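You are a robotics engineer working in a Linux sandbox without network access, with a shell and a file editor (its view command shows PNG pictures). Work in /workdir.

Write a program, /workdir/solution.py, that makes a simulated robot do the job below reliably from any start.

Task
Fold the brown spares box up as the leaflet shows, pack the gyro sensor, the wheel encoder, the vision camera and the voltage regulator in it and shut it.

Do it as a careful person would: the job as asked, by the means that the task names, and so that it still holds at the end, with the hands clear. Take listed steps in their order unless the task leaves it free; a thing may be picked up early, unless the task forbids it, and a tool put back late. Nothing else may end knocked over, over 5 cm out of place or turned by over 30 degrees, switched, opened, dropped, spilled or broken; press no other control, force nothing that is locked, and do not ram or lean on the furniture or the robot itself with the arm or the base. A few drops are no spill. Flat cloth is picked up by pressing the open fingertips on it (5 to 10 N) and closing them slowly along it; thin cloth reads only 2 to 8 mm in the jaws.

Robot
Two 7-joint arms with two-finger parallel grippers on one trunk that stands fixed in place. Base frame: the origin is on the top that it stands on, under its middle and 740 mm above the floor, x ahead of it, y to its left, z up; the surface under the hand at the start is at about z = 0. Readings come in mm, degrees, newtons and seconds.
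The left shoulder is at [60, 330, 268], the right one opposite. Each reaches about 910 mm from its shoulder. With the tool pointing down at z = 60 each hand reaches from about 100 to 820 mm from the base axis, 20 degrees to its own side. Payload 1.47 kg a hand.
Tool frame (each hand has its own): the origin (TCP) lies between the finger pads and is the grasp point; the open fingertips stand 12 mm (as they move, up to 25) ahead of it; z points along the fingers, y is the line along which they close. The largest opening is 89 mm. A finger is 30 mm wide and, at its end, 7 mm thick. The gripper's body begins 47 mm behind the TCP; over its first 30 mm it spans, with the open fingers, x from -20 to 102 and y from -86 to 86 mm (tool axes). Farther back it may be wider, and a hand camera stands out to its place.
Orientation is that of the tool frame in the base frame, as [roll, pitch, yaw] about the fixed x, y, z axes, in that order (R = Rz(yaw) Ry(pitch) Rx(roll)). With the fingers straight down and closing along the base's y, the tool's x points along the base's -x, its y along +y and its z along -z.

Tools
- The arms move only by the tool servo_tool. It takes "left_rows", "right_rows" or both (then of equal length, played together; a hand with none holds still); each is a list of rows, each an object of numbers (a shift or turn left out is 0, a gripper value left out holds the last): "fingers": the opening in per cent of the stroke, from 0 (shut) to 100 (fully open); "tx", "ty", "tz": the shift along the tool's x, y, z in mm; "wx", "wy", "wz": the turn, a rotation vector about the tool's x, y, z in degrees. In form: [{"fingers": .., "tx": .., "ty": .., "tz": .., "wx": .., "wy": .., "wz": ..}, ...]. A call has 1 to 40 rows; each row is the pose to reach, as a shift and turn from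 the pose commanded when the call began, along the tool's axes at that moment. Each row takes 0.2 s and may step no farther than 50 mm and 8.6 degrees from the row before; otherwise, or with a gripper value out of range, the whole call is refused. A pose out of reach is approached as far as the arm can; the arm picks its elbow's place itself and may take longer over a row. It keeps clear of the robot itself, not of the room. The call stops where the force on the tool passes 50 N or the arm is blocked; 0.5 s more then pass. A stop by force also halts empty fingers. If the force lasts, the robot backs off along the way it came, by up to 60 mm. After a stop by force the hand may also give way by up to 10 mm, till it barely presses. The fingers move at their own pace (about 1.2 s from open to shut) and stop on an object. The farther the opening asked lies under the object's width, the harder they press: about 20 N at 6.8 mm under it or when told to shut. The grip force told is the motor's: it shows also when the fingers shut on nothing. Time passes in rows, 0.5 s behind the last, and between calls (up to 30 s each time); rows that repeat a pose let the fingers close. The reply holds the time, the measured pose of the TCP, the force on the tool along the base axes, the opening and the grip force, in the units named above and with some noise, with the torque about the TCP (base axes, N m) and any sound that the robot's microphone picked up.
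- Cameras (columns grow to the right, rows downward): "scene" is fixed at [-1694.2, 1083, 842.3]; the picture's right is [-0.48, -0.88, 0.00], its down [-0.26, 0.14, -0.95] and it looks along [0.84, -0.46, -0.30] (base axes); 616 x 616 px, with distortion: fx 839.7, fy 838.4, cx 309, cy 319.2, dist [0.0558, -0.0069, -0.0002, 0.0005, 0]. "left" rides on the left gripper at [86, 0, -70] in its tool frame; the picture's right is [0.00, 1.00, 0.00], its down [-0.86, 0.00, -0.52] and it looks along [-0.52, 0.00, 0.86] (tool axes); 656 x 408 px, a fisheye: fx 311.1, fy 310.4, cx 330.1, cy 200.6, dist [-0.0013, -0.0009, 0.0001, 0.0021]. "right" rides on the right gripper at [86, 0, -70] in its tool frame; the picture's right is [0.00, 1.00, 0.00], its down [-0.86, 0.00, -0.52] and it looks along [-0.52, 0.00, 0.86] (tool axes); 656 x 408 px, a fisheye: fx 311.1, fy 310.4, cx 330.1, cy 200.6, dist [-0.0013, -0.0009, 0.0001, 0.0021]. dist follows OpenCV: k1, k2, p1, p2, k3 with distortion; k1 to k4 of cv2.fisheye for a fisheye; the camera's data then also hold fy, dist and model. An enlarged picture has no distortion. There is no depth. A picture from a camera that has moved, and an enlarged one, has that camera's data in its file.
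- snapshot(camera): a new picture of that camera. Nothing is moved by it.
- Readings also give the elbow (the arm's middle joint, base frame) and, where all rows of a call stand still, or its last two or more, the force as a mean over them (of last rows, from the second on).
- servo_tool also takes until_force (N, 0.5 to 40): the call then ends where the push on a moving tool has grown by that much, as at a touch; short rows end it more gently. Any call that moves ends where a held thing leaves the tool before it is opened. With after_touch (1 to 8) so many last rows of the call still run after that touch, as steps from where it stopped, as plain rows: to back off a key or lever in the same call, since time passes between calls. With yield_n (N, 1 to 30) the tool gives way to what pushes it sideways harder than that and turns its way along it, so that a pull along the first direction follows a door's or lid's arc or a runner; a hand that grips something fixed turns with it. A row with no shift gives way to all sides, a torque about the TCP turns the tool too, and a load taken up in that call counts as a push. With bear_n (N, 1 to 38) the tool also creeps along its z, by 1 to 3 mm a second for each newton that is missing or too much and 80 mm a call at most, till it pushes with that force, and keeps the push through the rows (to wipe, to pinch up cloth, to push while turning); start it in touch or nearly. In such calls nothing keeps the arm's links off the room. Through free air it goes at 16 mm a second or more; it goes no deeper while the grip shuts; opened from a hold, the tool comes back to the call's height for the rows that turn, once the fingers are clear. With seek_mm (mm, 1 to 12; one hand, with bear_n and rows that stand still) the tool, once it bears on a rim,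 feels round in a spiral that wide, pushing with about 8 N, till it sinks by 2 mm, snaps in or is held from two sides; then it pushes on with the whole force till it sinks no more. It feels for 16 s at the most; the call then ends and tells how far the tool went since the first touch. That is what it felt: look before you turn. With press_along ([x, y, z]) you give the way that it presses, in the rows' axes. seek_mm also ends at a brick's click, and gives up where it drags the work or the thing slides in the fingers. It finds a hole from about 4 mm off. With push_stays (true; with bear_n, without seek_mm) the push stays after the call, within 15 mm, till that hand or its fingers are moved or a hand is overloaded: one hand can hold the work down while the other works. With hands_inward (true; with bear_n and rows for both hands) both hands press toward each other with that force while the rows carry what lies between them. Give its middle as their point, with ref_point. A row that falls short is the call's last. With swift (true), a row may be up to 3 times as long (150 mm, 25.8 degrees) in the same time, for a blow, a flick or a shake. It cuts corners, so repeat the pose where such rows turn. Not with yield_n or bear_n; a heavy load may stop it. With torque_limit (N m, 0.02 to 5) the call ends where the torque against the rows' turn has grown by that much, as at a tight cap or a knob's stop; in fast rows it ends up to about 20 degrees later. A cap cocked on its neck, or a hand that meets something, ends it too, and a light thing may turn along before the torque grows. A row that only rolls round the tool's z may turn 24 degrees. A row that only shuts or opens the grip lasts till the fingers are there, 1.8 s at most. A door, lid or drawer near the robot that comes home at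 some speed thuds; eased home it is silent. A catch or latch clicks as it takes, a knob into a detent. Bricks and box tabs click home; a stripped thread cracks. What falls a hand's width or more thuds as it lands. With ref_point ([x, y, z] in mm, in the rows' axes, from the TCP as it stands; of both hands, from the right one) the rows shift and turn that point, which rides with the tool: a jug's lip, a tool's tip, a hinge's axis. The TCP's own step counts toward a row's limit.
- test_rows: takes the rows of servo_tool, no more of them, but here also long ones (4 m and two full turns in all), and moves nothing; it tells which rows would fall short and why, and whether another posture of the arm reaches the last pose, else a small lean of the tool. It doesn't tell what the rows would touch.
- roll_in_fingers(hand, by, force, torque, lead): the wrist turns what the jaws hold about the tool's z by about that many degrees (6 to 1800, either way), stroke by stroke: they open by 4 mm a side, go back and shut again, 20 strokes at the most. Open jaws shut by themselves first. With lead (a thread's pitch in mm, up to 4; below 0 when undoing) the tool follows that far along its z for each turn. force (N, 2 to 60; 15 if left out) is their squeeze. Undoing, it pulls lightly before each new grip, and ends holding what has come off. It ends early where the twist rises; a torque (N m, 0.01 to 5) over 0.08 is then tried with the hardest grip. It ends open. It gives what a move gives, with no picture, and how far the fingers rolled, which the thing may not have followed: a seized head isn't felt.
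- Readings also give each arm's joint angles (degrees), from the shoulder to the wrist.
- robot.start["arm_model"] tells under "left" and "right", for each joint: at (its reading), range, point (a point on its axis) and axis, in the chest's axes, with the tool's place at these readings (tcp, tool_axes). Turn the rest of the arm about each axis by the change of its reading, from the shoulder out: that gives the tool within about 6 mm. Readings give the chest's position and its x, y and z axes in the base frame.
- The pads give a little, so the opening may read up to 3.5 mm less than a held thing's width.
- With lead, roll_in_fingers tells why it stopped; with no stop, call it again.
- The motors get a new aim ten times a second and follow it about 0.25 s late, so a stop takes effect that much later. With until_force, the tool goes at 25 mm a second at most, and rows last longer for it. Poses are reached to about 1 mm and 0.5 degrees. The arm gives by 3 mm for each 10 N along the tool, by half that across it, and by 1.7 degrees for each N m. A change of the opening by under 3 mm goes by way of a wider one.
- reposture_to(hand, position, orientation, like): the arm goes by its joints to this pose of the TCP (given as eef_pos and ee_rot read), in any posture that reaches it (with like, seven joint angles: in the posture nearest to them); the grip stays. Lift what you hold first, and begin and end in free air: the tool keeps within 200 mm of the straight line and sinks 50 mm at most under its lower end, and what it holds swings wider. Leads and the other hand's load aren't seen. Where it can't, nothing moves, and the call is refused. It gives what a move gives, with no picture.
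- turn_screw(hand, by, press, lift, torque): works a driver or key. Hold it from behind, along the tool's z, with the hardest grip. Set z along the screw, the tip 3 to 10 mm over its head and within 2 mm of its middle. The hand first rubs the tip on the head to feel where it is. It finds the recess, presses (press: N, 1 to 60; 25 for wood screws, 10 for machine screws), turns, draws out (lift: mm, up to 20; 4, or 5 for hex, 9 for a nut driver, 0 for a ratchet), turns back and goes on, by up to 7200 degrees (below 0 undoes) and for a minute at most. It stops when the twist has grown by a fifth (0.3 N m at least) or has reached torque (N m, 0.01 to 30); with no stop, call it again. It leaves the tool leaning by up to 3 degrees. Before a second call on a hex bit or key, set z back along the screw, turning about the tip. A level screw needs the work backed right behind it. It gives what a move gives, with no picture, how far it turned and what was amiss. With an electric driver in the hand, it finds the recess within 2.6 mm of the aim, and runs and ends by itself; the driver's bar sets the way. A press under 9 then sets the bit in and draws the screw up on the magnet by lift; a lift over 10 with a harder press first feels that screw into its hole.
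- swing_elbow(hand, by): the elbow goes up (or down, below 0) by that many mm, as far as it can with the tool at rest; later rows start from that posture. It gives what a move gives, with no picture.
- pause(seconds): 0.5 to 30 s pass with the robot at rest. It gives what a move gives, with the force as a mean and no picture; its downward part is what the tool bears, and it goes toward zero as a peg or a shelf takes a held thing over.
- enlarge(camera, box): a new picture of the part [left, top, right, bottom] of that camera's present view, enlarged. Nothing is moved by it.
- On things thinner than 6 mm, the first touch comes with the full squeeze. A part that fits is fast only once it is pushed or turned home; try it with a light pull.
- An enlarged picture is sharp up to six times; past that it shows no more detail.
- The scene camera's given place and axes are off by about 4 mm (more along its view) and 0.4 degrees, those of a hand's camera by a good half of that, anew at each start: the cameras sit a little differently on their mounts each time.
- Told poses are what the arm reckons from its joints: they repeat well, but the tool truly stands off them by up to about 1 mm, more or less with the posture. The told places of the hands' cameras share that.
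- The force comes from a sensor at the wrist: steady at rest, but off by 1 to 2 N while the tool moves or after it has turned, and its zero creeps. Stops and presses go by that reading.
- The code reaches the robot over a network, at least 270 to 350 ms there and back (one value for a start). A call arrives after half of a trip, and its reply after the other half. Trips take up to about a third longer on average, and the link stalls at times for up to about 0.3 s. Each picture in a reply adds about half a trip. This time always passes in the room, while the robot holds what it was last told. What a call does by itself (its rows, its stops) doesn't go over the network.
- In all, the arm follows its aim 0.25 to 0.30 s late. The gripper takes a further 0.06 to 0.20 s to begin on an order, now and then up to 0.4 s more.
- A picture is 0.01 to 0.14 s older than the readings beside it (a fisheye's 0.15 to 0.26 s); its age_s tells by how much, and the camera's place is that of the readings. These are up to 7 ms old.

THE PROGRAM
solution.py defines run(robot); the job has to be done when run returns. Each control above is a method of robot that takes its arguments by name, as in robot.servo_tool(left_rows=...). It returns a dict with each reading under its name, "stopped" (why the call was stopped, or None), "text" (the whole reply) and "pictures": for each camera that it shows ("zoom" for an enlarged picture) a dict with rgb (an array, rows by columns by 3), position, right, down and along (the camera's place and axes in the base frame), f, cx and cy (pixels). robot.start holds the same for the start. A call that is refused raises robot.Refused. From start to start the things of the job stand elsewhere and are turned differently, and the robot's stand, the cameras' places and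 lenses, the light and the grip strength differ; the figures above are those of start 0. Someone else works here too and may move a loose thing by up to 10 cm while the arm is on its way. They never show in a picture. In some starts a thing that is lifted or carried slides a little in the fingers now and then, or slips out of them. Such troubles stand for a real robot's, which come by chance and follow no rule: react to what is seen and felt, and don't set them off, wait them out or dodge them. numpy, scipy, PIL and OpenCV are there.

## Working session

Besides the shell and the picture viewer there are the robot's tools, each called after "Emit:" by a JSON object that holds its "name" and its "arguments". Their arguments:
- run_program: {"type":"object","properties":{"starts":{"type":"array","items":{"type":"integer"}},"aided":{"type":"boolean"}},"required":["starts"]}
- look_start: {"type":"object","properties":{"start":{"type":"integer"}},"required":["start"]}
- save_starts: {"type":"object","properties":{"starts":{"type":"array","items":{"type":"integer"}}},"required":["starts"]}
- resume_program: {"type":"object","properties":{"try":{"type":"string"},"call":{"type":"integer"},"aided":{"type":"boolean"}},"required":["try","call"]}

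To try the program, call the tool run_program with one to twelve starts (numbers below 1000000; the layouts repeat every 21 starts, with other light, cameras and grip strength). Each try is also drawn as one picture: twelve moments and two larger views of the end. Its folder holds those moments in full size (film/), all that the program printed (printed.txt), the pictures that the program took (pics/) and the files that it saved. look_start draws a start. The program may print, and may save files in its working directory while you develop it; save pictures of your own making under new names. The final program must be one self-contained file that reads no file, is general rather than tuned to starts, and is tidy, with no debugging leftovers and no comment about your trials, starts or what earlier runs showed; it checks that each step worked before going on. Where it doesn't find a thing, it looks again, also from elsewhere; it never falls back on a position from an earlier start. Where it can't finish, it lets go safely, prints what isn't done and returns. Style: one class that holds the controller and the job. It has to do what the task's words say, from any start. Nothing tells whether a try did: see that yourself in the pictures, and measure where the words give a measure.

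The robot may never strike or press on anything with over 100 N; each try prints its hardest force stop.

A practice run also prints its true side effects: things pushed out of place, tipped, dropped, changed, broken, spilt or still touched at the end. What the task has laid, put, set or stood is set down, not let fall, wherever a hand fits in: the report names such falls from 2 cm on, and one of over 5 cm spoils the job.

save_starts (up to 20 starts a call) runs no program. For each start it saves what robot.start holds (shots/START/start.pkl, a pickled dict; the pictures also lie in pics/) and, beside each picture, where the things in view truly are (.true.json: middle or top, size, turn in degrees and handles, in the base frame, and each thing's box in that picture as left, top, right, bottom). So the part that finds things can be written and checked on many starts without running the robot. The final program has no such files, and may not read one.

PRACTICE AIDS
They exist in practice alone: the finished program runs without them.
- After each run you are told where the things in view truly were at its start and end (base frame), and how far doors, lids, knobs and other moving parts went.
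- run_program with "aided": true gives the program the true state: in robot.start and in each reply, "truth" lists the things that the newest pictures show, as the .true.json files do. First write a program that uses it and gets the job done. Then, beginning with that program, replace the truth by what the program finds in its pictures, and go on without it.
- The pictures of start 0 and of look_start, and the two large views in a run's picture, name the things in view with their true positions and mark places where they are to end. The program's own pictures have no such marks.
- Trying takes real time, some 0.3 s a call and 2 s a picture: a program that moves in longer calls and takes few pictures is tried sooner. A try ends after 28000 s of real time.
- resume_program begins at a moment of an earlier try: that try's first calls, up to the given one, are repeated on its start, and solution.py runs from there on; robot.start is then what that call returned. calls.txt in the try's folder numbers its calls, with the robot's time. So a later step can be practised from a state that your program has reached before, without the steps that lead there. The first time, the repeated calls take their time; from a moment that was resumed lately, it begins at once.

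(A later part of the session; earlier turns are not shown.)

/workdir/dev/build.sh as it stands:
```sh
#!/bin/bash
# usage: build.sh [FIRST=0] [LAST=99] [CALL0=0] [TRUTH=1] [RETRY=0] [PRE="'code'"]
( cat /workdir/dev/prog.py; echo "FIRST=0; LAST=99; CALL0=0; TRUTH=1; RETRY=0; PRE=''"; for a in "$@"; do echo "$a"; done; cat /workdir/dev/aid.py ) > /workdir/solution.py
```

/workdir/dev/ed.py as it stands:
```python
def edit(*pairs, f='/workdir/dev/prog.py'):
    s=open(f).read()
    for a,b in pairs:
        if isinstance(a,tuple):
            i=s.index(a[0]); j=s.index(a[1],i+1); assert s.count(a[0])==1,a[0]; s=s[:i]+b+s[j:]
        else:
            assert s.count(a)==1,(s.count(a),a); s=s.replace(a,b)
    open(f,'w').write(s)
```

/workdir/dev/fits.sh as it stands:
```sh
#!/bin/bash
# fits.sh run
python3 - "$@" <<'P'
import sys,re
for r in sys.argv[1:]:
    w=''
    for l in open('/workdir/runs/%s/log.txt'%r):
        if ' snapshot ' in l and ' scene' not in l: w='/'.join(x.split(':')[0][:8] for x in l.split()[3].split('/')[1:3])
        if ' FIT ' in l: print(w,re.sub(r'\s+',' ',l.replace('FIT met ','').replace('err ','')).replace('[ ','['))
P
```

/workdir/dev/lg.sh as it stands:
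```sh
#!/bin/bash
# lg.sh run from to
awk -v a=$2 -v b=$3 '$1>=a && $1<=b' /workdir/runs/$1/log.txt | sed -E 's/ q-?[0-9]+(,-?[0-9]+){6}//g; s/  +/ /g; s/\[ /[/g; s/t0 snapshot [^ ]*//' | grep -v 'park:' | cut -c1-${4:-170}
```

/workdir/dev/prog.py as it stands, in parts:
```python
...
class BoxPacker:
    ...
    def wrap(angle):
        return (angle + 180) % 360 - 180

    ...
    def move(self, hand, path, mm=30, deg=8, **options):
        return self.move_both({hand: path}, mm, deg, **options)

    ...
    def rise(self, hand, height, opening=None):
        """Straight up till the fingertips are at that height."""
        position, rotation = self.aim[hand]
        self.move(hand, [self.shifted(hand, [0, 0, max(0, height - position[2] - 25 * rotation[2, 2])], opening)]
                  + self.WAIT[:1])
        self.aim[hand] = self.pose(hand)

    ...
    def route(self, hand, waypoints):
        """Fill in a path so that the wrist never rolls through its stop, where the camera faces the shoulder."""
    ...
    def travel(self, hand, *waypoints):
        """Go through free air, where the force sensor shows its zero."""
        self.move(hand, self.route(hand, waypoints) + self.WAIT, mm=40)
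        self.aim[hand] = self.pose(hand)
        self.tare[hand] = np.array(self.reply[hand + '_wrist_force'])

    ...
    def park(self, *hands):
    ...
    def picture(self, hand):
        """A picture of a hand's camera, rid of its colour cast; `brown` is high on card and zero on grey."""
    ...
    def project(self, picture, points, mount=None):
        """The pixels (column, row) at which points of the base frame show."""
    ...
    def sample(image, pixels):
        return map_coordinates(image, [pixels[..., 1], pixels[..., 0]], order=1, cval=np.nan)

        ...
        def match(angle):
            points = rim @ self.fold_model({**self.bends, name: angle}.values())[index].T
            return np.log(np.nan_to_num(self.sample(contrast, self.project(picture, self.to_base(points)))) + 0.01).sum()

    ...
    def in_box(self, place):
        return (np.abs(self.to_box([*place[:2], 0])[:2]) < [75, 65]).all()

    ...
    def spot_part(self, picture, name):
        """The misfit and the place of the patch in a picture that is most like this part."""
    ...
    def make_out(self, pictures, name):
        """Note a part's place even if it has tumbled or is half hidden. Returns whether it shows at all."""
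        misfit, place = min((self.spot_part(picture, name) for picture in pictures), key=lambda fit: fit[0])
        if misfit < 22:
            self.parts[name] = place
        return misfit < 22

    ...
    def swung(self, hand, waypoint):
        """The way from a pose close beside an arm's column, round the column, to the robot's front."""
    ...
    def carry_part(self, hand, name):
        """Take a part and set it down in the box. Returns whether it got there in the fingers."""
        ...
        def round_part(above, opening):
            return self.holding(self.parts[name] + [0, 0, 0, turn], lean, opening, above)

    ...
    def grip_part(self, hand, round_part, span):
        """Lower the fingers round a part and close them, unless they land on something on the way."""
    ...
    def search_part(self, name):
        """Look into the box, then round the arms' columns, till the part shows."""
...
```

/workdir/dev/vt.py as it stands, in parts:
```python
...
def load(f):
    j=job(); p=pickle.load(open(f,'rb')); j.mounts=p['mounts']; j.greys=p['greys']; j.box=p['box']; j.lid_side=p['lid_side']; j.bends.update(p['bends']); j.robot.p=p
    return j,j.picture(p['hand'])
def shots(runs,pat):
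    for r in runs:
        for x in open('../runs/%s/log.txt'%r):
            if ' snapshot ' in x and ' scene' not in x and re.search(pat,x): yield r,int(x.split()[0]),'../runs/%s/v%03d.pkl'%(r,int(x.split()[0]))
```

View /tmp/a.png

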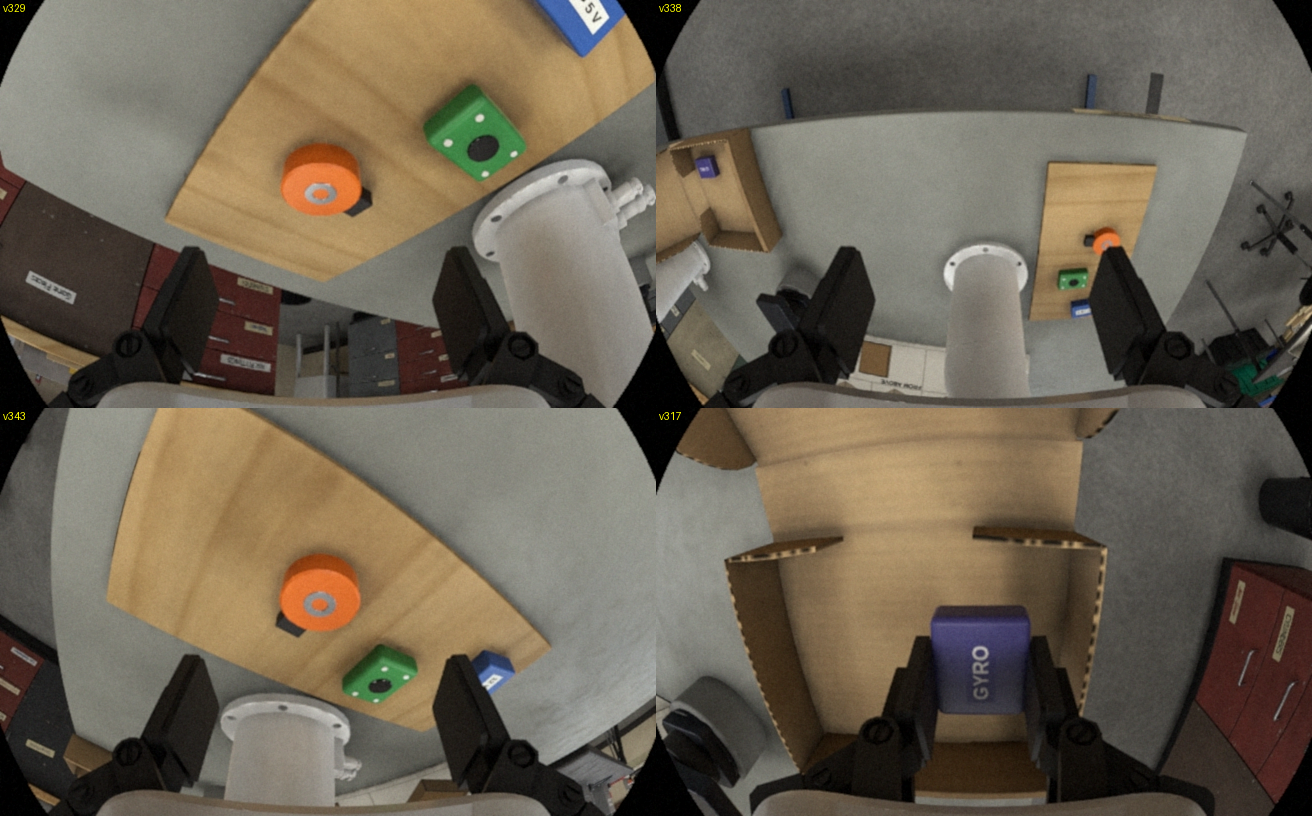

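```bash
cd /workdir/dev; cat vt.py | head -50; cat > /tmp/t.py <<'EOF'
from vt import *
import glob,re,pickle
import numpy as np
from prog import *
files=[]
for lg in glob.glob('../runs/07[237]*/log.txt'):
    for l in open(lg):
        m=re.match(r'(\d+) +PART whee',l)
        if m and not ('137' in lg and int(m[1])>380): files.append(lg.replace('log.txt','v%03d.pkl'%int(m[1])))
print(len(files)); pickle.dump(files,open('/tmp/enc.pkl','wb'))
EOF
python3 - < /tmp/t.py
```

```text
# offline vision tools
import sys,glob,pickle,time,re,numpy as np,cv2
from PIL import Image
import prog
np.set_printoptions(precision=1,suppress=True,linewidth=200)
class Rb:
    def __init__(s): s.start={h+k:v for h in('left','right') for k,v in(('_ee_rot',[180,0,0]),('_eef_pos',[0,0,0]))}
    def snapshot(s,camera): return {'pictures':{camera:s.p}}
def job(): return prog.BoxPacker(Rb())
def pic(j,f):
    p=pickle.load(open(f,'rb')); j.robot.p=p; return j.picture(p['hand']) if p['hand']!='scene' else p
def tbox(p):
    for t in p['truth'] or []:
        if t['name']=='brown spares box': return np.array([*t['centre'][:2],(t['yaw']+90)%180-90]),(1 if abs(t['yaw'])<90 else -1)
    return None,None
def tbends(p,side):
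    o={}
    for t in p['truth'] or []:
        if 'now' in t:
            n=t['name'][17:].replace('lid wing','wing').replace('lid flap','flap').replace('left','far' if side<0 else 'near').replace('right','near' if side<0 else 'far'); o[n]=t['now']
    return o
def draw(j,p,s=2,reach=3):
    im=cv2.resize(np.clip(p['rgb'],0,255).astype(np.uint8),None,fx=s,fy=s,interpolation=cv2.INTER_CUBIC)
    panel,flat,out=j.silhouette(p); P=np.einsum('nij,nj->ni',j.fold_model(j.bends.values())[panel],flat)
    for q in j.project(p,j.to_base(P)): cv2.circle(im,tuple(int(round(v)) for v in (q+.5)*s-.5),1,(255,0,0),-1)
    for q in j.find_edges(p,reach)[0][2]: cv2.circle(im,tuple(int(round(v)) for v in (q+.5)*s-.5),1,(0,255,0),-1)
    return im
def load(f):
    j=job(); p=pickle.load(open(f,'rb')); j.mounts=p['mounts']; j.greys=p['greys']; j.box=p['box']; j.lid_side=p['lid_side']; j.bends.update(p['bends']); j.robot.p=p
    return j,j.picture(p['hand'])
def shots(runs,pat):
    for r in runs:
        for x in open('../runs/%s/log.txt'%r):
            if ' snapshot ' in x and ' scene' not in x and re.search(pat,x): yield r,int(x.split()[0]),'../runs/%s/v%03d.pkl'%(r,int(x.split()[0]))
90
```

```bash
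cd /workdir/dev; cat > /tmp/e.py <<'EOF'
from ed import edit
edit((("            length, turns = width, np.arange(0, 360, 5)","            middle += 3"),
"""            length, turns = width, np.arange(0, 360, 5)
            rings = [np.c_[middle + radius * np.c_[cos(turns), sin(turns)], np.full(len(turns), floor + HH)]
                     for radius in (RR, 48)]
            plug, beyond = self.sample(picture['rgb'][..., 0], self.project(picture, np.array(rings)))
            yaw = turns[gaussian_filter1d(np.nan_to_num(plug - beyond / 2, nan=255), 2, mode='wrap').argmin()]
"""))
EOF
python3 - < /tmp/e.py; cat > /tmp/t.py <<'EOF'
from vt import *
L=[load(f) for f in pickle.load(open('/tmp/enc.pkl','rb'))]
for prog.HH in (2,4,7,10):
  for prog.RR in (25,28):
    E=[]
    for j,p in L:
        T=[t for t in p['truth'] if t['name']=='wheel encoder']
        if not T: continue
        t=T[0]; m,pl=j.spot_part(p,'wheel encoder')
        d=pl[:2]-t['centre'][:2]; c,s=prog.cos(t['yaw']),prog.sin(t['yaw'])
        E.append([j.wrap(pl[3]-t['yaw']),d@[c,s],d@[-s,c]])
    E=np.array(E); print(prog.HH,prog.RR,E.mean(0),E.std(0),np.sort(np.abs(E[:,0]))[-4:])
EOF
python3 - < /tmp/t.py
```

```text
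2 25 [ 5.5 -3.6 -0.5] [36.4  1.6  1.2] [143. 168. 172. 177.]
2 28 [ 4.6 -3.4 -0.7] [19.1  1.4  1.3] [ 32.  32. 103. 123.]
4 25 [ 5.6 -3.6 -0.4] [34.8  1.6  1.3] [143. 147. 157. 172.]
4 28 [ 5.5 -3.3 -0.6] [14.6  1.4  1.2] [ 19.  27.  32. 108.]
7 25 [12.7 -3.5 -0.3] [23.8  1.4  1.3] [ 27.  28. 118. 168.]
7 28 [ 8.4 -3.3 -0.4] [10.4  1.4  1.3] [23. 23. 27. 27.]
10 25 [10.9 -3.4 -0.3] [14.1  1.3  1.3] [28. 28. 28. 28.]
10 28 [12.4 -3.4 -0.2] [11.2  1.4  1.4] [24. 24. 33. 33.]
```

```bash
cd /workdir/dev; cat > /tmp/e.py <<'EOF'
from ed import edit
edit(("floor + HH","floor + 7"),("(RR, 48)","(28, 48)"),
(("        expected = self.parts[name]\n","        self.move(hand, self.route(hand, way), mm=25)"),
"""        way = self.swung(hand, round_part(self.CARRY - self.parts[name][2], None))
        self.move(hand, [(None, None, 89)])
        self.travel(hand, *way[::-1])
        expected = self.parts.pop(name)
        if self.make_out([self.picture(hand)], name):
            change = self.parts[name] - expected
            turn -= 180 * round(change[3] / 180)
            if np.linalg.norm(change[:2]) < 12 and abs(sin(change[3])) < 0.5:
                self.grip_part(hand, round_part, span)
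                del self.parts[name]
"""),
(("        for attempt in range(7):","        raise RuntimeError(f'the {name} did not get"),
"""        set_down = False
        for attempt in range(8):
            if name not in self.parts:
                self.search_part(name)
            inside = self.in_box(self.parts[name])
            if inside and (set_down or attempt > 3):
                return
            hand = self.front if inside or self.parts[name][1] * self.lid_side < 110 else self.back
            self.park(*set(self.SHOULDERS) - {hand})
            set_down = self.carry_part(hand, name)
            self.rise(hand, 110)
            self.park(self.back)
"""))
EOF
python3 - < /tmp/e.py; grep -n "def carry_part" -A32 prog.py; ./lg.sh 077_start137 298 301; grep -h 'PART whee' ../runs/077_start137/log.txt | head -4; ./fits.sh 077_start137 | head -5 | cut -c1-600
```

```text
1032:    def carry_part(self, hand, name):
1033-        """Take a part and set it down in the box. Returns whether it got there in the fingers."""
1034-
1035-        def slot():
1036-            camera = self.box_axes() @ [0, sin(self.away(hand)), 0]
1037-            return np.array([*self.to_base([*self.free_slot(name), 3]), self.heading(camera)])
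1038-
1039-        def round_part(above, opening):
1040-            return self.holding(self.parts[name] + [0, 0, 0, turn], lean, opening, above)
1041-
1042-        turn, lean, span = self.choose_grip(hand, name, slot())
1043-        way = self.swung(hand, round_part(self.CARRY - self.parts[name][2], None))
1044-        self.move(hand, [(None, None, 89)])
1045-        self.travel(hand, *way[::-1])
1046-        expected = self.parts.pop(name)
1047-        if self.make_out([self.picture(hand)], name):
1048-            change = self.parts[name] - expected
1049-            turn -= 180 * round(change[3] / 180)
1050-            if np.linalg.norm(change[:2]) < 12 and abs(sin(change[3])) < 0.5:
1051-                self.grip_part(hand, round_part, span)
1052-                del self.parts[name]
1053-        self.move(hand, self.route(hand, way), mm=25)
1054-        if self.carrying():
1055-            self.move(hand, self.route(hand, [self.holding(slot(), lean, None, self.CARRY - 3)]), mm=25)
1056-        if self.carrying():
1057-            self.locate(hand)
1058-            self.move(hand, [self.holding(slot(), lean, None, above) for above in (self.CARRY - 3,) * 2 + (22,)], mm=15)
1059-        return self.carrying() and self.set_down(hand)
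1060-
1061-    def grip_part(self, hand, round_part, span):
1062-        """Lower the fingers round a part and close them, unless they land on something on the way."""
1063-        self.move(hand, [(None, None, span + 18)] + [round_part(above, span + 18) for above in (42, 42, 36)], mm=15)
1064-        if self.move(hand, [round_part(0, span + 18)], mm=4, until_force=6):
298  right box [217. 84. 2.] y0 t0 L=29 IW=96 LLW=88
298 FIT met 0.99 err [-0.4 -1. -0.1] 
299  box [217. 84. 2.] y0 t0
300 t801 search_part:1105/pack:1090 r [38.7 30.5 229.2] F[0.5 1.1 0. ] w88.9 g0
301  right box [217. 84. 2.] y0 t0
306    PART whee m3.5 [ -2.3  -8.5   0.  133. ]
329    PART whee m6.1 [ 1.9 -3.2  0.  23. ]
338    PART whee m2.1 [ -1.7  -7.8   0.  128. ]
343    PART whee m4.1 [-0.2 -2.4  0.  -7. ]
find_box/survey 4 0.52 [1.7 3.3 -0.1] 
survey 21 0.88 [-0.3 -0.1 -0.3] 
locate/drag_bla 24 0.86 [-1. 0.5 -0.3] 
locate/drag_bla 30 0.87 [-0.9 0.6 -0.2] 
locate/fold_sid 36 0.83 [-0.8 0.1 -0.2] 
```

```bash
cd /workdir/dev; ./build.sh TRUTH=0 RETRY=1; python3 -m py_compile ../solution.py
```

```text
(no output)
```

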